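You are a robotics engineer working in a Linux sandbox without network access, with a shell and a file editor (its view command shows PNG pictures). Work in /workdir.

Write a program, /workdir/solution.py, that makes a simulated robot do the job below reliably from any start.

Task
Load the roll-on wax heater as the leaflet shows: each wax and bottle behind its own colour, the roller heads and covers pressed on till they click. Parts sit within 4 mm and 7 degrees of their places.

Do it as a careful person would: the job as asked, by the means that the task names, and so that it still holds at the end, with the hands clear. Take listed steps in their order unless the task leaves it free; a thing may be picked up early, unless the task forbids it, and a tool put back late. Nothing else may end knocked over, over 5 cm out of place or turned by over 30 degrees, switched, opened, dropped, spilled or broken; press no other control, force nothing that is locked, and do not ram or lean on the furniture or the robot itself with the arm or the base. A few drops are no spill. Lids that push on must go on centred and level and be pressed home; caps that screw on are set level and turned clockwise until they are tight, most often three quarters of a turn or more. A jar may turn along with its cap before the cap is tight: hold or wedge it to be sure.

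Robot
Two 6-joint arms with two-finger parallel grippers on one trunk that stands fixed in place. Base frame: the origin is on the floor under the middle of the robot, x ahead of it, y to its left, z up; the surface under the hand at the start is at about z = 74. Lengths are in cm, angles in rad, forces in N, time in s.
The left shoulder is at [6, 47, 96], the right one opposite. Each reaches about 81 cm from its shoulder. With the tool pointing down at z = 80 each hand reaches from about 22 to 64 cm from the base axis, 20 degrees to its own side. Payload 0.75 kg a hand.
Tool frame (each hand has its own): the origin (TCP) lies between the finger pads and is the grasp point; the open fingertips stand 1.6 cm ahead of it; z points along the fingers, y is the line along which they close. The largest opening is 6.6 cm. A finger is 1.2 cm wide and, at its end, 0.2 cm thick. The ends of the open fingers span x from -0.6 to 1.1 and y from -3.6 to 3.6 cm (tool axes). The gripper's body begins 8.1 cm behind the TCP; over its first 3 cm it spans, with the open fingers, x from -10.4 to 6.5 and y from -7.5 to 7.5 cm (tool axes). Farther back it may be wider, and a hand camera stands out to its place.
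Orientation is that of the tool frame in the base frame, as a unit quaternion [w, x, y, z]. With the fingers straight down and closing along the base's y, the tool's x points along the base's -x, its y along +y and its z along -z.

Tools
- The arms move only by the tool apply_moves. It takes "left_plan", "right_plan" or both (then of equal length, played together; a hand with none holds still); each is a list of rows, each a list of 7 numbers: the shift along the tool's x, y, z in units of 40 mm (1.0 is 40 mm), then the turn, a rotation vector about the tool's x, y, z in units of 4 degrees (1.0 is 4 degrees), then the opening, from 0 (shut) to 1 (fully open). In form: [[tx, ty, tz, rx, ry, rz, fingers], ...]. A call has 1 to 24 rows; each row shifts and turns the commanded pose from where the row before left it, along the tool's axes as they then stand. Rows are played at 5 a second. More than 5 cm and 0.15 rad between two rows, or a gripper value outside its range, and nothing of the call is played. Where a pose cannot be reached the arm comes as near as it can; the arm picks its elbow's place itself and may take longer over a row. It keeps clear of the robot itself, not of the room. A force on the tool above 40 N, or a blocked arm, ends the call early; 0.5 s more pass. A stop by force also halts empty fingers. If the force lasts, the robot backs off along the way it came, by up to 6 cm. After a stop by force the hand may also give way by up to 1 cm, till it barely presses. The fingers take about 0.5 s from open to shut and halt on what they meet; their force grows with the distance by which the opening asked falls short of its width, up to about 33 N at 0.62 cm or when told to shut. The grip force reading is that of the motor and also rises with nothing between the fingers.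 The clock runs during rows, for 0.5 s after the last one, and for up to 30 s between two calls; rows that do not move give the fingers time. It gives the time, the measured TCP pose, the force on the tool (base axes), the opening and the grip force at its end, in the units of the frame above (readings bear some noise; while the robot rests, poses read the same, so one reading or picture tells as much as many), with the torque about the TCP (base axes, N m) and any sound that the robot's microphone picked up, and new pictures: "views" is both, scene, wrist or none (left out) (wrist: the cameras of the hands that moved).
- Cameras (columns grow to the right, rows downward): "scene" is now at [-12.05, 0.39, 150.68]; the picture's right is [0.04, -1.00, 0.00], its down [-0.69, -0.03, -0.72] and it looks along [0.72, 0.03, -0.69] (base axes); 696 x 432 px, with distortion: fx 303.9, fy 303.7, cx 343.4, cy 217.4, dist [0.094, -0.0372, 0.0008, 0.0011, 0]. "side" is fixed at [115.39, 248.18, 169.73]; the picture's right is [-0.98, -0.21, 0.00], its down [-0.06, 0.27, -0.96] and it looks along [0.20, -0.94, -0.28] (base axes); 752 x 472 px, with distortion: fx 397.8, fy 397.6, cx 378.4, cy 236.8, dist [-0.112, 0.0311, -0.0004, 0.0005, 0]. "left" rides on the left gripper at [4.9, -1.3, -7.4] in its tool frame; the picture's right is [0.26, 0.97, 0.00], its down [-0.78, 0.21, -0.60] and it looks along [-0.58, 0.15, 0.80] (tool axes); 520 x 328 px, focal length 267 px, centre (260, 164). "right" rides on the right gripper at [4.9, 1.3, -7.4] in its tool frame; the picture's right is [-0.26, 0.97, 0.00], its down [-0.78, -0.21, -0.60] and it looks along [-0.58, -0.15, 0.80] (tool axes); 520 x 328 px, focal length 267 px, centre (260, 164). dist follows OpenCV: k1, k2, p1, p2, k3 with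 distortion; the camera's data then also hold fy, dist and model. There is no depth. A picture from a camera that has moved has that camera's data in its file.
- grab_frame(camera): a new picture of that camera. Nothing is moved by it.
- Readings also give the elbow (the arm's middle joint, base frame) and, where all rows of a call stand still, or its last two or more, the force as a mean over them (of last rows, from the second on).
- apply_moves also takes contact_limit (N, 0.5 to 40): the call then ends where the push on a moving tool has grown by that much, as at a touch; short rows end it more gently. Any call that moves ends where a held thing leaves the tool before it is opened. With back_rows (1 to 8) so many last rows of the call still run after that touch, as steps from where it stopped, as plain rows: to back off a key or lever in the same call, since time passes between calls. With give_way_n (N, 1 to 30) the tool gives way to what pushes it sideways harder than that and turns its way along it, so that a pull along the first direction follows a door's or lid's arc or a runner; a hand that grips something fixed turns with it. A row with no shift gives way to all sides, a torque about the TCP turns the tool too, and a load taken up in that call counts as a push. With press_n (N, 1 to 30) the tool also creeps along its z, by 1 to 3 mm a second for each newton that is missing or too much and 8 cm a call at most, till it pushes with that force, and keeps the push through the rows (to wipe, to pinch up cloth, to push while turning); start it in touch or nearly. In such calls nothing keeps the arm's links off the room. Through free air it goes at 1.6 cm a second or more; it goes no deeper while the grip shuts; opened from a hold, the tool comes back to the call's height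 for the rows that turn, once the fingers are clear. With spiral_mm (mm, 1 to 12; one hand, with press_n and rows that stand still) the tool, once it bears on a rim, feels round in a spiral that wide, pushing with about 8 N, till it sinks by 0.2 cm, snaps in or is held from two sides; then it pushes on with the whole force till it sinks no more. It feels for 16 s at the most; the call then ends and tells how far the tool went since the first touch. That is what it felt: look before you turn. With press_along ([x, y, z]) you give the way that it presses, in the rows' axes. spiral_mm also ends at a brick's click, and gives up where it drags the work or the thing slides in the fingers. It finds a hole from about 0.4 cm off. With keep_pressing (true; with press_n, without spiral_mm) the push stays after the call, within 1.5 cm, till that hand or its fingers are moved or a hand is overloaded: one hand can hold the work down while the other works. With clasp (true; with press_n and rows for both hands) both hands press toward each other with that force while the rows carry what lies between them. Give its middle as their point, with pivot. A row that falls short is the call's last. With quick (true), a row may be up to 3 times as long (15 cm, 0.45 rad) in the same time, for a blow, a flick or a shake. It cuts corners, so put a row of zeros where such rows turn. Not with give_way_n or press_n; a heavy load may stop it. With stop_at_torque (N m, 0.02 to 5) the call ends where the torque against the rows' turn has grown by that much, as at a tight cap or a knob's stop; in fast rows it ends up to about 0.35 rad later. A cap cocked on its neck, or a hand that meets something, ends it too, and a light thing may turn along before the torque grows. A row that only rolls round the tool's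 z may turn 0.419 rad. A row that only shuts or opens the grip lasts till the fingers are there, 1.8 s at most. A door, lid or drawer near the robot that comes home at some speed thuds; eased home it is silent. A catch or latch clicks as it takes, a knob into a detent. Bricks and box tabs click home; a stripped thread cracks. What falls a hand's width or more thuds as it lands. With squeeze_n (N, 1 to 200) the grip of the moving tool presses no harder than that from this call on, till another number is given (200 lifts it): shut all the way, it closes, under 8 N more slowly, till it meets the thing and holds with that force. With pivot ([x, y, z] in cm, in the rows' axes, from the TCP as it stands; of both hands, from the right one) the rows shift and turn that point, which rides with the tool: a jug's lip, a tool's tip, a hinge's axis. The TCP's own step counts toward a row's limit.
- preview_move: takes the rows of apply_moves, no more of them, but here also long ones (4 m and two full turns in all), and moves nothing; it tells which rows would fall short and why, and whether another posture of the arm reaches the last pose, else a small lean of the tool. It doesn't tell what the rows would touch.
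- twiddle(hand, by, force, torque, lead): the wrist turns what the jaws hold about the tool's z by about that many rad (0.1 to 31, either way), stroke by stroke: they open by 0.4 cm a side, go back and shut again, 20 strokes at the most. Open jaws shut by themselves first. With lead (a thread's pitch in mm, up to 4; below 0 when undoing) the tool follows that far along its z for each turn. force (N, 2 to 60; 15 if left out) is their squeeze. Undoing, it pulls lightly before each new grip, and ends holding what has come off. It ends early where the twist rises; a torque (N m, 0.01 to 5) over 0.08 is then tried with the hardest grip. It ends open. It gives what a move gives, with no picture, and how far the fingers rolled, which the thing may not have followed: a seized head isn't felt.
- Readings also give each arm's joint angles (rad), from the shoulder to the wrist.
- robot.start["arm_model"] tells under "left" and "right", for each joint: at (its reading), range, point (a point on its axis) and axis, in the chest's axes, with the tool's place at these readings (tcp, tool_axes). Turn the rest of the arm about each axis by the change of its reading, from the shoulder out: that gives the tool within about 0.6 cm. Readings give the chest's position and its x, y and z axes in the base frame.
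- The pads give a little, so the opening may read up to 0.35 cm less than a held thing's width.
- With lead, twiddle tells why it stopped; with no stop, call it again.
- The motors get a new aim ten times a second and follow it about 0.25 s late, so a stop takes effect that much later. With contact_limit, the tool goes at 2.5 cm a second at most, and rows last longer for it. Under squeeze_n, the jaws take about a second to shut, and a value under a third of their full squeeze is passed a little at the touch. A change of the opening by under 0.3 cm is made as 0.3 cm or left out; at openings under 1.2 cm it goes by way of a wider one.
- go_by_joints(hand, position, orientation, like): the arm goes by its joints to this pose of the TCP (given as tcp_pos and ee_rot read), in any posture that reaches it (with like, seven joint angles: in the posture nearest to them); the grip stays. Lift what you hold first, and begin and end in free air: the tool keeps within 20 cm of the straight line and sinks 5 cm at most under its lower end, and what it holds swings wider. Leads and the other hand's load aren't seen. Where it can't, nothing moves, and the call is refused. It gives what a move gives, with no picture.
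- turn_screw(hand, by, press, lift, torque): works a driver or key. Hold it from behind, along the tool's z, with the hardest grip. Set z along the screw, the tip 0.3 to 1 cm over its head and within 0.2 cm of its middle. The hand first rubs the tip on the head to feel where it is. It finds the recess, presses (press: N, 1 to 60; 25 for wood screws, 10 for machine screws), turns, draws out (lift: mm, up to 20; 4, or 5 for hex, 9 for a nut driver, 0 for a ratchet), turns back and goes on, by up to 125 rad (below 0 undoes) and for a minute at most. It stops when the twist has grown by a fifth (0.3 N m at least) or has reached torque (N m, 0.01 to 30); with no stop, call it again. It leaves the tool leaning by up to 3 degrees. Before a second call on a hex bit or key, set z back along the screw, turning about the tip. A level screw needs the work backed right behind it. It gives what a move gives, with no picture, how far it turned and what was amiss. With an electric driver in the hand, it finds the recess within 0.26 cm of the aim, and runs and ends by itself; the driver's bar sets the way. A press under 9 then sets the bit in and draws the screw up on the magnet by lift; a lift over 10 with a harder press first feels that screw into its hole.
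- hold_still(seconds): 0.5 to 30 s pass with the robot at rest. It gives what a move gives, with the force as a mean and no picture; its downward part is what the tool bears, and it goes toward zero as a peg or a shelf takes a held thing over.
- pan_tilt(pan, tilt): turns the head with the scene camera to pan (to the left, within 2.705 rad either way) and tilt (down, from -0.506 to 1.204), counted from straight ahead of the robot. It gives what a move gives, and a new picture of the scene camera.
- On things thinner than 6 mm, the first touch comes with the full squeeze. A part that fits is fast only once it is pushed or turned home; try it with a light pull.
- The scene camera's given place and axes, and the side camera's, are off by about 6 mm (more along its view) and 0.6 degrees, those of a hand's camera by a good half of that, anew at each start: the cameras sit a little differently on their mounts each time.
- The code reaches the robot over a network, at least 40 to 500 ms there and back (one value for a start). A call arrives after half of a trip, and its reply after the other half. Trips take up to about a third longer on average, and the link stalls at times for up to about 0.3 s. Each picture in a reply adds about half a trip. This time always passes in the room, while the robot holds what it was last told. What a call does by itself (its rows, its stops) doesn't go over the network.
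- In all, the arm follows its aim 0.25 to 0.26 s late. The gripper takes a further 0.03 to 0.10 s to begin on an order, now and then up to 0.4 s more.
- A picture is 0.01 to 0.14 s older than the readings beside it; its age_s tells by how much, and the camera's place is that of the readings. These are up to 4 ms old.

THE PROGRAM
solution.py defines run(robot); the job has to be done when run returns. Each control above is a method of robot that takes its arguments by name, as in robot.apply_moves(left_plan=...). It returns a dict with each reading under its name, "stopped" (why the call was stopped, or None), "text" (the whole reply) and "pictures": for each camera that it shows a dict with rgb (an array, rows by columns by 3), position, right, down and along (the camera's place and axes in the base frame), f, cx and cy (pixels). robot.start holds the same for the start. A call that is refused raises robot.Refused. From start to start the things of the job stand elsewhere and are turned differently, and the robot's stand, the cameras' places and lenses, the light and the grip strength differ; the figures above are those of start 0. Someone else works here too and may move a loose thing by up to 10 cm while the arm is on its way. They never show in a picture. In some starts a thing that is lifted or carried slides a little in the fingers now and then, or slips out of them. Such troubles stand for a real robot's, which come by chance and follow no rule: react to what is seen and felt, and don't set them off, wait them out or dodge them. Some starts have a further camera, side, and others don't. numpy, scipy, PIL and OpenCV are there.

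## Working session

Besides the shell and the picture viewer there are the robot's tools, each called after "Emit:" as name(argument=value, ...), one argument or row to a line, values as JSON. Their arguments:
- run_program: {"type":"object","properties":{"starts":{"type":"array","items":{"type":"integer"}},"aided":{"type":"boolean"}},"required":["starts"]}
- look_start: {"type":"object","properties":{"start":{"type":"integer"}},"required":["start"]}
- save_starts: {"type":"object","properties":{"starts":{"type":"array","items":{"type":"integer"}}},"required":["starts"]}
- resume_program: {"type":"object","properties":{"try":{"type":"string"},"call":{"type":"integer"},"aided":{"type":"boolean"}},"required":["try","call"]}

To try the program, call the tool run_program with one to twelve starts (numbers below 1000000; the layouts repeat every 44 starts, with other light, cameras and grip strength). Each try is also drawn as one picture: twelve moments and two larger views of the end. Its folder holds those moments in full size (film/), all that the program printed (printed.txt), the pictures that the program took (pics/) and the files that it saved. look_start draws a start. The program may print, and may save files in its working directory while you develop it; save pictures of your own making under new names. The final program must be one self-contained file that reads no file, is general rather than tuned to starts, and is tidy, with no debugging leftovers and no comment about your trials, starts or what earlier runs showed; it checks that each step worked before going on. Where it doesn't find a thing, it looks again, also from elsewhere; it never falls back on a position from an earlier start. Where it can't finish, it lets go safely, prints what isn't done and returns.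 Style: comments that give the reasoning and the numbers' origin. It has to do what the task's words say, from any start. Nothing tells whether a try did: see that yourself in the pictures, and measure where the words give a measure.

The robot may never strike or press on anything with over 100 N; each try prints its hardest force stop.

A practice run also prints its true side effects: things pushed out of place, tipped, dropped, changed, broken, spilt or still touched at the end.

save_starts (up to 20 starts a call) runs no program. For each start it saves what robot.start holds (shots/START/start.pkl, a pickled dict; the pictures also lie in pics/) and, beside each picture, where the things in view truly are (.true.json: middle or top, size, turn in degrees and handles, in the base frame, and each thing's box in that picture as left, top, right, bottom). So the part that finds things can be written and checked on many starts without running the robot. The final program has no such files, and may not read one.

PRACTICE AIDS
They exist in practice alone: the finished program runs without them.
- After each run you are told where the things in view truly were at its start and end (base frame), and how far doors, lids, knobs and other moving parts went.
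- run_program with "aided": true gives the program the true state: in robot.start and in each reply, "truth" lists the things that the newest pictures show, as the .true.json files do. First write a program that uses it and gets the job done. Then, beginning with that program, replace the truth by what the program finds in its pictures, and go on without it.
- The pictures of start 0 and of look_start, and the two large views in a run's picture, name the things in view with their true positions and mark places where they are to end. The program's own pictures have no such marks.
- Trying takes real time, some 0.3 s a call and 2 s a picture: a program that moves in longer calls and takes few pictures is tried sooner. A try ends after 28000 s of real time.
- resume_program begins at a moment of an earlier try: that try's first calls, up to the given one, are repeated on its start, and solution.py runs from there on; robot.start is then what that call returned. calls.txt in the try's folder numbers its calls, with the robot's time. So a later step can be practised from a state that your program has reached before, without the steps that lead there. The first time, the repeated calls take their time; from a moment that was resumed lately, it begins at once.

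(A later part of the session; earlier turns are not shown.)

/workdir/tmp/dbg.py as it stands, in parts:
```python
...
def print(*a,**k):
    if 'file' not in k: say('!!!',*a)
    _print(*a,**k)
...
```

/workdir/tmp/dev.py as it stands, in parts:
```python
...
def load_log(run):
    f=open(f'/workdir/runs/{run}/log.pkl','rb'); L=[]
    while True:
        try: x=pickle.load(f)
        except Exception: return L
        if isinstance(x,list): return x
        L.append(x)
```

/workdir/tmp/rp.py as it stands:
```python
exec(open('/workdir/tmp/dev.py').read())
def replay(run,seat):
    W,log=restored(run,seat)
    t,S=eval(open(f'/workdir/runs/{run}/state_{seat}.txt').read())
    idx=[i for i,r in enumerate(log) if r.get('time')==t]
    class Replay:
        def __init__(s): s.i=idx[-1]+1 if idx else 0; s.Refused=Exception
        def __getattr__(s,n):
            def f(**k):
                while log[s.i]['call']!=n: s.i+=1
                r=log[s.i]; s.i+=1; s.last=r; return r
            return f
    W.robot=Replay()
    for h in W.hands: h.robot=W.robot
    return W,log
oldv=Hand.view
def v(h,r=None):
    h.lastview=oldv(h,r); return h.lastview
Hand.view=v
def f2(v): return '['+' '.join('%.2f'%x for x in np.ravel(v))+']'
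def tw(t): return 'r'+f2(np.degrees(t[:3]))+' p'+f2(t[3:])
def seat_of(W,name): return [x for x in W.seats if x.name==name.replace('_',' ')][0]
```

```bash
cd /workdir; grep -A75 "SEAT aloe cover" runs/028_start30/debug.txt | cut -c1-200; grep -a "meet\|out of reach" -o -h runs/028_start30/log.pkl | sort | uniq -c; python3 - <<'E'
exec(open('/workdir/tmp/rp.py').read())
log=load_log('028_start30')
r=log[20]; print(r['text'][:1000])
E
```

```text
#476 SEAT aloe cover t 1727.0 cpu 494
  #476 seize plan left [49.58 26.84 77.35] lean 0 tool tilt 19 w 3.8/5.6 true [49.2, 26.0, 77.4] tilt 0 yaw -86.0
  #477 confirm True r[0.01 0.00 0.09] p[-0.18 -0.46 0.05] err [0.02 -0.01 -0.12] [-1.38 4.38 2.45]
  #478 confirm True r[-0.02 -0.01 0.15] p[0.16 -0.22 0.01] err [-0.00 -0.01 -0.24] [-2.08 2.20 2.67]
  #479 confirm True r[-0.00 0.01 -1.14] p[-1.34 -0.07 -0.07] err [0.01 -0.00 0.29] [-1.84 0.68 2.65]
  #480 confirm True r[-0.01 0.01 -0.43] p[0.05 -0.08 -0.06] err [-0.00 -0.00 0.20] [-1.67 0.32 2.88]
      #483 l miss r[0.38 0.29 -0.11] p[0.00 0.10 -0.44] F [3.40 -2.40 -2.10] w 3.71 
      #487 l miss r[-0.62 -1.40 -0.47] p[-0.14 -0.00 0.14] F [0.40 -0.80 1.40] w 3.71 
   #491 v3 mid [8.76 0.60 19.08] foot [8.86 0.85 16.16] yaw -1.7 lean 5.4 sup 0.75/128 true mid [8.77 0.76 19.10] yaw -2 tilt 5 | chg r[0.61 -2.23 0.12] p[0.06 -0.11 0.33]
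      #492 l miss r[-0.70 -1.04 0.01] p[0.21 0.04 0.12] F [-2.70 5.20 -0.80] w 3.71 
      #493 l miss r[-0.63 -1.28 0.06] p[0.19 0.08 -0.05] F [0.70 -0.60 1.70] w 3.71 
      #494 l miss r[-0.80 -1.20 -0.28] p[0.22 -0.16 0.16] F [-0.50 0.90 0.00] w 3.71 
      #495 l miss r[-0.03 -0.27 -0.21] p[-0.01 0.05 -0.09] F [-1.50 2.60 0.40] w 3.71 
   #499 v3 mid [7.98 0.62 18.16] foot [8.11 0.76 15.24] yaw 0.2 lean 3.7 sup 0.66/155 true mid [8.06 1.02 18.10] yaw 0 tilt 1 | chg r[0.39 -0.18 -0.63] p[-0.33 -0.33 -0.39]
      #500 l miss r[-0.32 -0.23 -0.05] p[0.05 -0.06 0.16] F [0.00 0.00 1.70] w 3.71 
      #501 l miss r[-0.32 -0.23 -0.05] p[0.03 -0.07 0.14] F [0.70 -0.50 1.40] w 3.71 
   #505 v3 mid [8.12 0.91 13.33] foot [8.05 0.89 10.40] yaw 0.9 lean 1.5 sup 0.74/153 true mid [8.05 1.12 13.30] yaw 0 tilt 2 | chg r[3.41 0.68 1.00] p[0.05 -0.07 -0.02]
      #506 l miss r[-0.44 -0.41 -0.24] p[0.20 -0.20 0.54] F [-0.40 1.00 4.90] w 3.71 
      #507 l miss r[-0.67 -0.29 -0.08] p[0.21 -0.20 0.51] F [-0.50 2.20 13.30] w 3.71 
      #508 l miss r[0.19 -0.18 3.25] p[0.15 0.07 0.40] F [-1.90 2.40 6.60] w 3.68 
      #509 l miss r[0.79 -0.07 3.36] p[0.45 0.27 -0.00] F [-0.50 -1.30 -2.00] w 3.68 
      #510 l miss r[0.23 -0.13 3.49] p[0.47 0.21 0.24] F [-2.00 2.00 0.30] w 3.68 
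   #514 v3 mid [7.80 1.32 13.65] foot [7.81 1.27 10.72] yaw 3.6 lean 0.9 sup 0.72/155 true mid [7.72 1.71 13.70] yaw 3 tilt 3 | chg r[2.07 -0.38 -0.20] p[-0.10 -0.21 -0.16]
      #515 l miss r[-0.26 -0.28 2.19] p[0.40 0.21 0.63] F [-0.90 3.00 3.60] w 3.68 
      #516 l miss r[-0.25 -0.24 2.35] p[0.39 0.16 0.61] F [-2.40 1.50 12.00] w 3.68 
      #517 l miss r[-0.11 0.26 1.64] p[0.51 0.03 0.53] F [-7.30 6.00 11.90] w 3.68 
      #518 l miss r[0.94 0.60 1.33] p[0.53 0.19 -0.30] F [-4.30 2.20 -0.70] w 3.69 
      #519 l miss r[0.11 0.10 1.33] p[0.63 0.03 0.32] F [-5.10 0.00 3.30] w 3.69 
   #523 v3 mid [7.46 1.66 13.17] foot [7.53 1.72 10.24] yaw 1.0 lean 1.7 sup 0.67/148 true mid [7.89 2.32 13.70] yaw 1 tilt 4 | chg r[-2.32 -1.95 0.24] p[0.30 -0.75 -0.73]
      #524 l miss r[-0.30 0.07 1.58] p[0.91 0.11 0.75] F [-6.10 3.40 6.80] w 3.69 
   #528 v3 mid [8.62 1.59 14.23] foot [8.58 1.53 11.30] yaw 0.2 lean 1.4 sup 0.66/165 true mid [8.39 2.34 14.20] yaw 1 tilt 4 | chg r[-2.05 -0.66 -1.60] p[0.36 -1.46 0.44]
      #529 l miss r[-0.06 0.15 0.79] p[0.48 0.08 -0.07] F [-4.00 0.00 2.30] w 3.69 
   #533 v3 mid [7.97 1.58 13.74] foot [7.94 1.52 10.82] yaw 0.2 lean 1.4 sup 0.76/161 true mid [7.69 2.31 13.60] yaw 1 tilt 4 | chg r[1.12 1.18 -0.20] p[0.14 0.31 0.68]
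      #534 l miss r[-0.27 -0.01 0.48] p[0.56 -0.02 0.84] F [-4.40 3.50 9.50] w 3.69 
      #535 l miss r[-0.67 -0.06 0.61] p[0.55 -0.06 0.81] F [-5.20 3.80 17.70] w 3.69 
      #536 l miss r[-0.05 -1.24 4.43] p[-0.19 0.64 0.71] F [-0.40 -7.90 6.80] w 3.69 
      #537 l miss r[0.71 -0.82 4.45] p[-0.12 0.99 0.41] F [-0.10 -8.20 -1.60] w 3.69 
      #538 l miss r[-0.32 -1.00 5.47] p[0.51 1.08 1.29] F [-1.00 -4.70 3.00] w 3.69 
   #542 v3 mid [6.72 1.70 13.72] foot [6.80 1.57 10.80] yaw 3.6 lean 2.9 sup 0.58/143 true mid [6.20 2.13 14.60] yaw 5 tilt 5 | chg r[-2.06 1.81 -1.59] p[-0.02 0.41 0.02]
      #543 l miss r[0.55 -0.89 4.08] p[0.82 1.11 0.67] F [-1.10 -0.70 1.50] w 3.69 
   #547 v3 mid [6.49 1.90 14.89] foot [6.64 1.91 11.97] yaw 3.5 lean 3.1 sup 0.72/120 true mid [6.40 2.04 14.80] yaw 4 tilt 3 | chg r[-2.84 3.45 0.33] p[0.38 0.40 1.04]
      #548 l miss r[0.39 -0.72 2.75] p[0.87 0.75 0.46] F [-1.80 0.30 2.00] w 3.69 
   #552 v3 mid [7.43 1.53 13.70] foot [7.50 1.63 10.78] yaw 2.5 lean 2.5 sup 0.69/133 true mid [7.21 1.88 13.70] yaw 3 tilt 1 | chg r[-1.52 -3.94 4.11] p[0.62 -0.03 0.68]
      #553 l miss r[-0.17 -0.41 1.96] p[0.27 0.29 0.84] F [-1.60 -1.10 6.30] w 3.69 
      #554 l miss r[-0.11 0.12 1.68] p[-0.10 0.20 0.63] F [-4.30 3.00 10.60] w 3.69 
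      #555 l miss r[0.07 0.00 -0.05] p[-0.01 0.55 0.72] F [-3.40 -0.20 6.30] w 3.68 
      #556 l miss r[0.64 0.42 -0.08] p[0.26 0.62 0.04] F [1.40 -8.30 -2.80] w 3.68 
      #557 l miss r[-0.24 -0.07 0.40] p[0.78 0.65 0.92] F [-0.50 -0.50 2.70] w 3.68 
   #561 v3 mid [6.71 1.81 14.22] foot [6.85 1.77 11.30] yaw 1.6 lean 2.8 sup 0.66/136 true mid [6.40 2.04 14.20] yaw 2 tilt 3 | chg r[-2.03 1.72 1.69] p[-0.19 -0.21 -0.18]
      #562 l miss r[0.35 -0.39 0.25] p[0.73 0.64 0.65] F [0.20 -2.00 1.10] w 3.68 
   #566 v3 mid [7.59 1.28 13.79] foot [7.56 1.41 10.87] yaw 0.3 lean 2.5 sup 0.63/160 true mid [7.22 1.68 13.90] yaw 0 tilt 1 | chg r[-4.62 -1.07 -2.61] p[-0.83 -0.82 0.37]
      #567 l miss r[-0.24 0.09 0.17] p[0.41 0.38 0.38] F [-0.10 -0.80 1.10] w 3.68 
   #571 v3 mid [7.47 1.29 13.63] foot [7.53 1.29 10.71] yaw 0.2 lean 1.1 sup 0.73/157 true mid [7.12 1.68 13.70] yaw 1 tilt 3 | chg r[-3.15 2.19 1.10] p[0.58 0.03 0.38]
      #572 l miss r[0.18 0.21 0.24] p[0.52 0.34 0.57] F [0.30 -1.80 3.50] w 3.68 
      #573 l miss r[0.02 0.21 0.25] p[0.26 0.22 0.43] F [-0.80 -0.20 12.00] w 3.68 
      #574 l miss r[-0.07 -0.25 0.02] p[0.27 0.74 0.49] F [1.50 -10.00 6.70] w 3.68 
      #575 l miss r[0.18 0.16 0.00] p[-0.22 0.80 0.43] F [3.10 -11.20 -2.20] w 3.68 
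!!! aloe cover: the cover does not go in
      #576 l miss r[1.06 0.00 1.68] p[0.83 1.77 0.30] F [0.20 0.00 -1.50] w 3.68 
      #578 l miss r[-1.89 -1.86 5.57] p[0.25 2.01 2.45] F [0.40 0.20 1.70] w 3.68 
      #579 l miss r[-1.88 -1.96 5.78] p[0.44 1.99 2.55] F [-0.30 0.70 0.30] w 3.68 
  #580 TROUBLE the left arm: stopped in row 10 (left hand): the force on the tool changed by as much as was asked 
      #581 l miss r[0.33 0.25 0.15] p[-0.02 0.20 -0.11] F [0.70 -0.70 -1.20] w 6.58 
  #582 set down [42.00 13.16 76.92] lean 0
  #583-585 inspect [42.24 13.77 77.06] lean 1 sc 0.71 -> [41.98 13.46 76.61] lean 3 sup 0.83 true [42.1, 13.5, 76.9] tilt 0 yaw 91.0
  #585 seize plan left [41.98 13.46 76.61] lean 3 tool tilt 22 w 3.8/5.6 true [42.1, 13.5, 76.9] tilt 0 yaw 91.0
  #586 confirm True r[0.00 -0.00 -1.00] p[-0.38 0.11 0.01] err [0.00 0.00 -0.09] [-1.42 -0.83 2.90]
  #587 confirm True r[0.00 0.01 0.57] p[0.26 0.18 0.01] err [-0.00 -0.00 -0.09] [-2.52 -1.55 2.50]
      #590 l miss r[0.07 0.24 0.05] p[0.01 0.03 -0.12] F [0.70 -0.60 -3.10] w 3.71 
      #592 l miss r[-0.01 -0.41 -0.09] p[-0.20 -0.08 0.27] F [0.60 -0.10 1.30] w 3.71 
   #597 v3 mid [7.15 -0.61 19.50] foot [7.32 -0.40 16.59] yaw -0.4 lean 5.4 sup 0.49/148 true mid [7.22 -0.22 18.60] yaw 2 tilt 15 | chg r[-3.13 -3.66 -0.53] p[-0.39 -0.32 -0.61]
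      #598 l miss r[0.17 -0.53 -0.09] p[0.01 0.03 0.05] F [-3.50 6.30 -0.70] w 3.71 
!!! aloe cover: a pose is beyond the left arm's reach
      #599 l miss r[0.91 -0.22 0.39] p[0.06 0.04 -0.58] F [4.40 -8.70 1.30] w 3.71 
      #600 l miss r[-1.20 -0.09 0.08] p[-0.38 0.11 -0.17] F [-1.60 -1.00 -1.20] w 3.71 
#602 dock [28.66 -1.24 74.00] -92.4 [([29.3, -0.8, 75.7], -93.0)]
      2 out of reach
time: 76.0
left_tcp_pos: [23.68, 52.14, 99.91]
left_ee_rot: [-0.001, 0.0, 1.0, 0.006]
left_force: [-0.1, 0.4, 0.1]
left_mean force: [0.81, 0.06, 0.06]
left_ft_torque: [0.03, 0.03, 0.0]
left_opening: 6.6
left_gripper_force: 0.1
left_joint angles: [-0.271, -0.574, 0.0, 2.297, -0.012, 1.417, -0.269]
left_elbow: [-4.92, 43.99, 124.4]
right_tcp_pos: [38.4, -6.92, 77.39]
right_ee_rot: [0.089, -0.291, 0.952, 0.028]
right_force: [0.2, 0.5, 0.4]
right_mean force: [0.21, 0.34, 0.55]
right_ft_torque: [-0.06, 0.07, -0.03]
right_opening: 6.6
right_gripper_force: 0.0
right_joint angles: [0.913, 0.705, 0.0, 1.508, -0.082, 0.752, 0.375]
right_elbow: [20.71, -27.99, 114.99]
right hand out of reach, approached as far as the arm can: row 1 (row 1: the arm can't take that pose from this posture; short by 0.0 cm and 0.07 rad)
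right joints allow a turn about the tool's z of: [2.618, -3.316]
chest position: [0.01, -0.0, 95.99]
chest axes: [[1.0, 0.0, 0.0], [0.0, 1.0, 0.0], [0.0, 0.0, 1.0]]
head pan, tilt: [0
```

```bash
cd /workdir && wc -l src/* && cat build.sh && cat src/d_arm.py
```

```text
    74 src/a_geom.py
   158 src/b_parts.py
   146 src/b_shapes.py
   150 src/c_seek.py
   348 src/c_view.py
   213 src/d_arm.py
    60 src/e_eye.py
   132 src/f_table.py
   164 src/g_survey.py
   113 src/h_dock.py
   280 src/h_take.py
   241 src/i_load.py
    89 src/j_job.py
  2168 total
#!/bin/bash
# usage: build.sh extra files...
cd /workdir; cat src/a_geom.py src/b_shapes.py src/b_parts.py src/c_view.py src/c_seek.py src/[d-j]_*.py "$@" > solution.py; python3 -m py_compile solution.py


# -------------------------------------------------------------------- arms
DOWN = np.diag([-1.0, 1.0, -1.0])
WIDEST = 6.6


class Trouble(Exception):
    """A step did not go as it should."""


class Contact(Trouble):
    """A move was ended by the force on the tool."""


class Arm:
    """One arm. Poses given to it are true ones; it allows for the errors of its readings.

    Joints, in rad: waist, upper arm from the vertical, bend of the elbow, forearm roll, wrist
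    pitch, tool roll. The last three meet in one point, so the joints follow in closed form."""
    # The ranges of robot.start["arm_model"] with a margin. Below 25 degrees of bend the elbow is
    # too near its full stretch, and below 20 degrees of pitch the two rolls fall in line.
    LOWEST = np.radians([-120, -60, 25, -165, 20, -168])
    HIGHEST = np.radians([120, 78, 150, 165, 122, 168])
    # Friction holds each joint this far short of its command (rad, going down and going up),
    # and the motors give way by this stiffness (N cm per rad). Both are read off the readings.
    LAG = np.array([[-2, -14, -7, -3, -3, -4], [2, 7, 6, 3, 4, 4]]) / 1000
    STIFFNESS = np.array([60, 240, 220, 25, 110, 10]) * 100.0
    # The longest step of a row (cm, rad): within the limits of apply_moves, and gentle to a load.
    STRIDE, SWING = 3.0, 0.12

    def __init__(self, robot, name):
        self.robot, self.name = robot, name
        self.side = 1 if name == "left" else -1
        model = robot.start["arm_model"][name]
        points = np.array(model["point"] + [model["tcp"]]) + robot.start["chest position"]
        self.shoulder = points[1]
        self.upper, self.fore, self.hand = np.linalg.norm(np.diff(points[[1, 3, 5, 7]], axis=0), axis=1)
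        self.note(robot.start)
        self.command = self.aim = self.read
        self.fingers, self.clicked = 1.0, False
        self.lag, self.trim, self.trimmed = np.zeros(6), np.zeros(6), 0
        self.error = (np.zeros(3), np.eye(3))
        self.errors = [(self.joints(self.read), self.error)]

    def note(self, reply):
        w, x, y, z = reply[self.name + "_ee_rot"]
        self.read = Pose(reply[self.name + "_tcp_pos"], Rotation.from_quat([x, y, z, w]).as_matrix())
        self.width = reply[self.name + "_opening"]
        self.force = np.array(reply[self.name + "_force"], float)

    def wrist(self, pose):
        return pose.p - self.hand * pose.R[:, 2]

    def joints(self, pose):
        way = self.wrist(pose) - self.shoulder
        span = np.linalg.norm(way)
        waist, slope = np.arctan2(way[1], way[0]), np.arccos(way[2] / span)
        upper, fore = (slope + s * np.arccos(min((a * a + span * span - b * b) / (2 * a * span), 1))
                       for s, a, b in ((-1, self.upper, self.fore), (1, self.fore, self.upper)))
        wrist = Rotation.from_euler("ZY", [waist, fore]).inv() * Rotation.from_matrix(pose.R)
        return np.r_[waist, upper, fore - upper, wrist.as_euler("ZYZ")]

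    def forward(self, q):
        """The tool's pose at these joints, and how its twist follows from their changes."""
        upper, fore = Rotation.from_euler("ZY", [[q[0], q[1]], [q[0], q[1] + q[2]]]).as_matrix()
        R = fore @ Rotation.from_euler("ZYZ", q[3:]).as_matrix()
        elbow = self.shoulder + self.upper * upper[:, 2]
        wrist = elbow + self.fore * fore[:, 2]
        tool = Pose(wrist + self.hand * R[:, 2], R)
        axes = np.array([EZ, upper[:, 1], upper[:, 1], fore[:, 2], fore @ (-np.sin(q[3]), np.cos(q[3]), 0), R[:, 2]])
        levers = tool.p - np.array([self.shoulder, self.shoulder, elbow, wrist, wrist, wrist])
        return tool, np.c_[axes, np.cross(axes, levers)].T

    def leeway(self, pose):
        """How many degrees are left at this true pose to the joint that is nearest to its limit."""
        q = self.joints(self.as_read(pose))
        return np.degrees(np.minimum(q - self.LOWEST, self.HIGHEST - q).min())

    def reaches(self, pose, spare=0.0):
        return self.leeway(pose) > spare

    def recalled(self, pose):
        """The readings' error (shift, turn in tool axes) as seen in the likest posture; newer wins."""
        q = self.joints(pose)
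        ages = np.arange(len(self.errors))[::-1]
        gaps = [np.linalg.norm(q - known) for known, _ in self.errors] + 0.15 * ages / (ages + 5.0)
        return self.errors[np.argmin(gaps)][1]

    def learn(self, view):
        """Keeps the error of the readings that a fitted picture of this hand shows."""
        self.error = (view.frame.p - view.read.p, view.read.R.T @ view.frame.R)
        self.errors.append((self.joints(view.read), self.error))

    def as_true(self, pose):
        return Pose(pose.p + self.error[0], pose.R @ self.error[1])

    def as_read(self, pose, error=None):
        shift, twist = error or self.error
        return Pose(pose.p - shift, pose.R @ twist.T)

    @property
    def pose(self):
        return self.as_true(self.read)

    def between(self, a, b, stride):
        """Poses from a to b. The wrist goes straight, which keeps it within reach; the tool turns
        as it would by even steps of the joints, which keeps those within their ranges."""
        qa, qb, wa, wb = self.joints(a), self.joints(b), self.wrist(a), self.wrist(b)
        turning = np.linalg.norm(b.twist_from(a)[:3]) > 0.5 or np.abs(qb - qa).max() > 2.5
        for count in range(1, 200):
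            poses = [a]
            for s in np.arange(1, count + 1) / count:
                R = self.forward(qa + s * (qb - qa))[0].R if turning else a.moved(s * b.twist_from(a)).R
                poses.append(Pose(wa + s * (wb - wa) + self.hand * R[:, 2], R))
            steps = np.array([n.twist_from(m) for m, n in zip(poses, poses[1:])])
            if np.all(np.linalg.norm(steps.reshape(-1, 2, 3), axis=2) <= (self.SWING, stride)):
                return poses[1:]

    def play(self, commands, still=0, **options):
        """Commands these poses row by row and rests for `still` rows. Gives the last reply."""
        path = [self.command, *commands]
        path += path[-1:] * still
        rows = [[*map(float, np.r_[step.p, np.degrees(rotvec(step.R))] / 4), float(self.fingers)]
                for step in (a.inverse() * b for a, b in itertools.pairwise(path))]
        self.command, views = path[-1], options.pop("views", "none")
        for first in range(0, len(rows), 24):
            reply = self.robot.apply_moves(**{self.name + "_plan": rows[first:first + 24]}, **options,
                                           views=views if first + 24 >= len(rows) else "none")
            self.note(reply)
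            self.clicked |= any(word in str(reply.get("heard")) for word in ("snap", "click"))
            if reply["stopped"] or "out of reach" in reply["text"]:
                why = reply["stopped"] or "out of reach"
                # A call that ends early leaves the command where the tool is, or level with it on its way.
                self.command = self.aim = self.read
                row = re.search(r"row (\d+).*on the row's line", why)
                if row and commands:
                    last = min(first + int(row[1]), len(commands))
                    way = unit(path[last].p - path[last - 1].p)
                    self.command = path[last].shifted(way * (way @ (self.read.p - path[last].p)))
                raise (Contact if "force" in why else Trouble)(f"the {self.name} arm: {why.split(';')[0]}")
        return reply

    def catch_up(self):
        """In free air the tool rests within 1.5 cm and 2.5 degrees of its aim. If it is farther off,
        a stop has left the command elsewhere than was thought."""
        miss = self.read.twist_from(self.aim)
        if np.linalg.norm(miss[:3]) > np.radians(2.5) or np.linalg.norm(miss[3:]) > 1.5:
            self.command, self.aim = self.command.moved(miss), self.read

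    def lead(self, start, aim, push=(0, 0, 0)):
        """The command that brings the tool from `start` to `aim` against the joints' friction,
        and there pushes with the force `push` (N, base axes).

        A joint with less than one step of its encoder to go (1.5 mrad) keeps its present lead."""
        q = self.joints(aim)
        way = q - self.joints(start)
        self.lag = np.select([way < -0.0015, way > 0.0015], self.LAG, self.lag)
        give = self.forward(q)[1][3:].T @ push / self.STIFFNESS
        return self.forward(q + self.lag + give)[0].moved(self.trim)

    def go(self, *poses, stride=STRIDE, push=(0, 0, 0), **options):
        """Moves through these true poses, to within a few millimetres."""
        aims = [self.as_read(pose) for pose in poses]
        if not all(self.reaches(pose, -4) for pose in poses):
            raise Trouble(f"a pose is beyond the {self.name} arm's reach")
        if np.linalg.norm(aims[-1].p - self.read.p) > 12:
            self.trim, self.trimmed = np.zeros(6), 0
        commands = [self.command]
        for aim in aims:
            start = ([self.aim] + self.between(self.aim, aim, stride))[-2]
            commands += self.between(commands[-1], self.lead(start, aim, push), stride)
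            self.aim = aim
        return self.play(commands[1:], still=1, **options)

    def meets(self, *poses, **options):
        """Moves like `go`; gives whether a force ended the move."""
        try:
            self.go(*poses, **options)
        except Contact:
            return True
        return False

    def run_up(self, pose, heading):
        """Poses by which every joint comes to `pose` from the side that it leaves behind when the
        tool goes on along `heading`. So its friction and its play act alike each time."""
        q = self.joints(pose)
        onward = np.r_[np.sign(self.joints(pose.shifted(heading)) - q)[:5], 1]
        back = self.forward(q - onward * (0.004, 0.016, 0.012, 0.005, 0.006, 0.025))[0]
        return back, back, pose

    def settle(self, pose, heading, times=1, **options):
        """Comes to a pose in free air so many times, and trims away the mean of the misses.

        Each call ends about 1 mm and 0.3 degrees off by chance, so a later miss counts for less."""
        for count in range(times):
            reply = self.go(*self.run_up(pose, heading), stride=1.0, **(options if count == times - 1 else {}))
            self.trim = self.trim + self.aim.twist_from(self.read) / (self.trimmed + 1.3)
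            self.trimmed = min(self.trimmed + 1, 2)
        return reply

    def pulled_in(self, pose):
        """The pose, shifted level toward the shoulder as far as the arm's length asks."""
        for _ in range(40):
            if self.joints(self.as_read(pose))[2] > self.LOWEST[2] + 0.05:
                break
            pose = pose.shifted(0.5 * unit((self.shoulder - self.wrist(pose)) * (1, 1, 0)))
        return pose

    def grip(self, width, **options):
        """Sets the opening (cm) and waits for the fingers."""
        self.fingers = np.clip(width / WIDEST, 0, 1)
        return self.play([], still=3, **options)
```

```bash
cd /workdir && cat src/i_load.py
```

```text
class Loader(Taker):
    """Puts the parts in their seats. One hand works; the other watches it from the side."""

    def posts(self, watcher, target, obstacles):
        """Poses for the watching hand on either side of the row, 90 degrees apart as seen from the target."""
        posts, labels = [], self.dock.pose.carry([(0, -4.6, PLATE)])
        for side in (1, -1):
            options = []
            for off, elevation, distance, below in itertools.product(
                    (45, 35, 55, 25), (14, 20, 28, 36, 46), (24, 28, 32), (16, 8, 22)):
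                # The dock sets the picture right, so it is to lie in the half that the fingers leave free.
                over = np.degrees((target[2] - TABLE - RIM - 1) / distance) * np.cos(np.radians(elevation))
                pose = watcher.aimed(target, -watcher.side * (90 + side * off), elevation, distance, below - over)
                if watcher.reaches(pose, 6) and in_sight(pose.carry(watcher.mount.p), labels, None, [self.PLINTH]).all():
                    options.append((abs(off - 45) + abs(elevation - 26) + 3 * distance + 1.5 * abs(below - 16), pose))
            for _, pose in sorted(options, key=lambda o: o[0]):
                if self.room(watcher, pose, obstacles) > 2.8:
                    posts.append(pose)
                    break
        if not posts:
            raise Trouble("there is no place to watch from")
        return sorted(posts, key=lambda pose: np.linalg.norm(pose.p - watcher.pose.p))

    def take_post(self, seat):
        watcher = self.other(seat.hand)
        watcher.fingers = 1
        if np.linalg.norm(watcher.pose.p - seat.posts[0].p) > 3:
            self.travel(watcher, seat.posts[0])
        return watcher

    def watch(self, watcher, reply=None):
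        """The watching hand's picture, set right by the dock and its load."""
        view = watcher.view(reply)
        if lock(view, self.loaded, [*self.other(watcher).bodies(), *self.loose, self.PLINTH], reach=3.0) < 0.38:
            raise Trouble("the dock is not where it was")
        watcher.learn(view)
        view.watching = True
        return view

    def look(self, seat, both=True):
        """A picture of the seat from the post that the watcher stands at, or one from each post."""
        watcher = self.take_post(seat)
        views = [self.watch(watcher)]
        if both and len(seat.posts) > 1:
            seat.posts.reverse()
            # The straight way would cut in toward the working hand, so the watcher swings round.
            target = self.place_of(seat).p + (seat.kind.entry + 1) * EZ
            middle = watcher.aimed(target, -90 * watcher.side, 42, 29, 16)
            self.travel(watcher, self.raised(watcher, middle, 3, unit(middle.p - target), seat.hand.bodies()))
            views.append(self.watch(watcher, self.travel(watcher, seat.posts[0], views="wrist")))
        return views

    def measure(self, views, part, screens):
        """Fits a part at the dock, and what is already on it, to pictures that show it."""
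        screens = [*screens, *self.loose, self.PLINTH]
        others = [body for body in self.loaded if body is not part]
        guesses = [part.pose]
        for view in views:
            trial = copy.copy(view)
            trial.prior = view.frame
            lock(trial, [Body(part.shape, guesses[-1])], [*others, *screens], reach=1.5, rolls=(0, -3, 3))
            guesses.append(view.frame * trial.frame.inverse() * guesses[-1])
        if part.shape.clear:
            # Its edges are faint beside those that show through it.
            guesses += [part.pose.shifted(0.35 * s * e) for s in (-1, 1) for e in (EX, EY, EZ)]
        results = []
        for part.pose in guesses:
            trials = [copy.copy(view) for view in views]
            for trial in trials:
                if trial.watching:
                    trial.prior, trial.spread = trial.frame, sigmas(0.05, 0.05, 0.02, 0.02)
            fit(trials, [part], [*others, *screens], (3.5, 2.5, 1.6, 1.0))
            surprise = part.pose.twist_from(part.prior) / part.spread
            results.append((merit(part) - 0.15 * surprise @ surprise, part.pose, [t.frame for t in trials]))
        _, part.pose, frames = max(results, key=lambda r: r[0])
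        for view, frame in zip(views, frames):
            view.frame = frame
        fit(views, [part, *others], screens, (2, 1.3, 1.0, 0.8))
        return part.support

    def sight(self, seat, both=True):
        """Measures the held part, and so how it truly sits under the hand. Gives whether that is
        as it was thought to be, to the 2.5 mm and 2 degrees that the seats' chamfers take up.

        One picture tells little along its line of sight; there the last measurement holds."""
        hand, part = seat.hand, seat.hand.held
        views, own = self.look(seat, both or part.shape.clear), []
        self.check_grip(hand)
        part.pose = part.prior = hand.pose * hand.hold
        part.spread = sigmas(3, 3, 0.6, 0.5) if len(views) > 1 else sigmas(0.7, 0.7, 0.08, 0.08)
        if part.shape.clear:
            # The hand's own camera sees the dock through it, and its edges from near by.
            own = [hand.view()]
            if Trace(own[0], self.dock, self.loaded).weight.sum() > 40:
                lock(own[0], self.loaded, [*self.loose, self.PLINTH], reach=1.5)
                part.pose = own[0].frame * hand.hold
        if self.measure(views + own, part, hand.bodies()[:2]) < 0.4:
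            raise Trouble("the held part is not to be seen")
        for view in own:
            hand.learn(view)
        surprise = part.pose.twist_from(part.prior)
        if part.shape.clear and np.linalg.norm(surprise[:3]) < np.radians(4):
            # Faint edges give its middle well, but its turn only to 1.5 degrees: that is averaged.
            middle, part.pose = part.middle, part.prior.moved(surprise / 2)
            part.pose = part.pose.shifted(middle - part.middle)
            surprise = part.pose.twist_from(part.prior)
        hand.hold = hand.pose.inverse() * part.pose
        return np.linalg.norm(surprise[3:]) < 0.25 and np.linalg.norm(surprise[:3]) < np.radians(2)

    def press(self, hand, tool, clicks, limit):
        """Pushes down toward a pose of the tool till the part is home, or the force reads `limit`.

        Some 6 N of that reading are the joints' own friction, and the arm gives 1 cm to 10 N."""
        height, push = hand.pose.p[2] - tool.p[2], 0
        for _ in range(25):
            aim, left = 0, limit + 3 - hand.force[2]
            if height > 0.9:
                aim, push = max(height - np.clip(left / 10, 0.4, 1.5), 0), max(hand.force[2] - 6, 0)
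            else:
                push += min(left, 5)
            if hand.meets(tool.shifted(aim * EZ), push=-push * EZ, stride=0.5):
                return
            before, height = height, hand.pose.p[2] - tool.p[2]
            home = hand.clicked if clicks else height < 0.3 and before - height < 0.1
            # Going deeper than the seat allows, the fingers are sliding on the part or past it.
            if home or height < -0.5 or hand.force[2] > limit and before - height < 0.2:
                break
        hand.go(tool.shifted(height * EZ), push=-2 * EZ)

    def put(self, hand, seat):
        """Brings the held part into its seat and lets go of it."""
        kind, part = seat.kind, hand.held
        setting = self.setting(hand, seat, hand.hold, spare=2)
        if setting is None:
            raise Trouble(f"the {kind.name} cannot be brought to its seat in this grip")
        way_round = self.place_of(seat).inverse() * setting[1]

        def tool(height=0):
            return (self.place_of(seat) * way_round).shifted(height * EZ) * hand.hold.inverse()

        def line_up(height, both, rounds=3):
            for _ in range(rounds):
                hand.settle(tool(height), -EZ, 1 if hand.trimmed else 2)
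                if self.sight(seat, both):
                    break
                both = True
            return hand.run_up(tool(height), -EZ)

        def on_rim():
            return not hand.clicked and hand.pose.p[2] - tool().p[2] > kind.entry - 0.32

        first = self.raised(hand, tool(kind.over + 1), 2.0)
        seat.hand, seat.attitude, hand.clicked = hand, tool().R, False
        seat.posts = self.posts(self.other(hand), setting[1].p + (kind.entry + 1) * EZ,
                                hand.bodies(tool(), WIDEST) + hand.bodies(first))
        # A hand that has taken its part in the aisle stands where the watcher is to go, so it goes first.
        if hand.side * (hand.pose.p[1] - self.aisle) < 17:
            self.park(self.other(hand))
        else:
            self.take_post(seat)
        self.travel(hand, first)
        self.sight(seat)
        hand.go(hand.pulled_in(tool(part.pose.p[2] - setting[1].p[2])), stride=1.5)
        hand.go(tool(kind.over + 1.2), stride=1.5, contact_limit=12)
        if kind.over > kind.entry and all(
                hand.meets(*line_up(kind.over + 0.7, True, rounds), tool(kind.entry + 1), stride=1.0, contact_limit=12)
                for rounds in (1, 2, 3)):
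            # Both ends of a clear cover look alike. One that never passes the roller is shut below.
            hand.hold = hand.hold * Pose(kind.shape.size[2] * EZ, turn(EX, 180))
            raise Trouble(f"the {kind.name} is upside down")
        for attempt in range(5):
            # A part that meets a rim instead of the opening stays behind by the 7 mm of this try.
            hand.go(*line_up(kind.entry + 0.5, attempt > 0), tool(kind.entry - 0.7), stride=0.5)
            if on_rim():
                hand.go(tool(kind.entry - 0.7), push=-4 * EZ)
            if on_rim():
                self.feel_round(hand, self.place_of(seat))
            if not on_rim():
                break
            hand.go(tool(kind.entry + 0.5), stride=0.5)
        else:
            raise Trouble(f"the {kind.name} does not go in")
        self.press(hand, tool(), kind.clicks, 28)
        # If it has slid in the fingers, it is higher than they tell, never lower than its seat.
        part.pose = hand.pose * hand.hold
        part.pose = part.pose.shifted(max(setting[1].p[2] - part.pose.p[2], 0) * EZ)
        hand.grip(kind.opening)
        hand.held, seat.part = None, part

    @staticmethod
    def feel_round(hand, place):
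        """Lets the robot's spiral search take a part from the rim into the opening at `place`."""
        # The search always ends as a stop; how far the part sank is judged afterwards.
        with suppress(Trouble):
            hand.play([], still=2, press_n=9, spiral_mm=4, press_along=list(map(float, -hand.pose.R[2])))
        part = hand.pose * hand.hold
        hand.hold = hand.pose.inverse() * part.shifted((place.p - part.p) * (1, 1, 0))

    def secure(self, seat):
        """Checks that a part sits as it should, and presses it home if it only stands proud.

        One that is askew or gone counts as loose again."""
        hand, kind, part = seat.hand, seat.kind, seat.part
        for attempt in range(4):
            hand.go(self.raised(hand, hand.pose, 2.5), stride=1.5)
            part.prior, part.spread = part.pose, sigmas(1.5, 2, 0.3, 0.4)
            seen = self.measure(self.look(seat), part, hand.bodies()) > 0.4
            place = self.place_of(seat)
            miss = part.pose.p - place.p
            askew = max(part.pose.lean, 0 if kind.shape.round else abs(wrap(part.pose.yaw - place.yaw, 180)))
            # Three quarters of the task's 4 mm and 7 degrees leave room for the error of measuring.
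            in_line = seen and np.linalg.norm(miss[:2]) < 0.3 and askew < 5.2
            if hand.clicked if kind.clicks else in_line and miss[2] < 0.25:
                pose = part.pose if in_line else place
                part.pose = part.prior = standing(*pose.p[:2], place.p[2], pose.yaw)
                part.spread, seat.done = sigmas(0.2, 0.7, 0.04, 0.03), True
                return
            if attempt == 3 or not seen or np.linalg.norm(miss[:2]) > 0.4 or askew > 9:
                break
            self.poke(seat, miss[2])
            part.pose = part.pose.shifted(-miss[2] * EZ)
        seat.part, part.astray = None, not seen
        self.loose.append(part)
        raise Trouble(f"the {kind.name} does not sit as it should")

    def poke(self, seat, height):
        """Presses on the top of a part that stands `height` above its seat.

        Fingertips 6 mm apart stand firmly on a flat top, and astride the crest of a roller."""
        hand, kind = seat.hand, seat.kind
        top = self.place_of(seat).p + kind.shape.size[2] * EZ
        corner = fingertip(seat.attitude) @ seat.attitude
        tool = Pose(top - seat.attitude @ (corner * (1, 0, 1)), seat.attitude)
        hand.fingers = 0.6 / WIDEST
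        self.travel(hand, self.raised(hand, tool.shifted(height * EZ), 2.5))
        hand.settle(tool.shifted((height + 0.8) * EZ), -EZ)
        self.press(hand, tool, kind.clicks, 33)
        hand.go(tool.shifted((height + 1.5) * EZ))
        hand.fingers = 1
```

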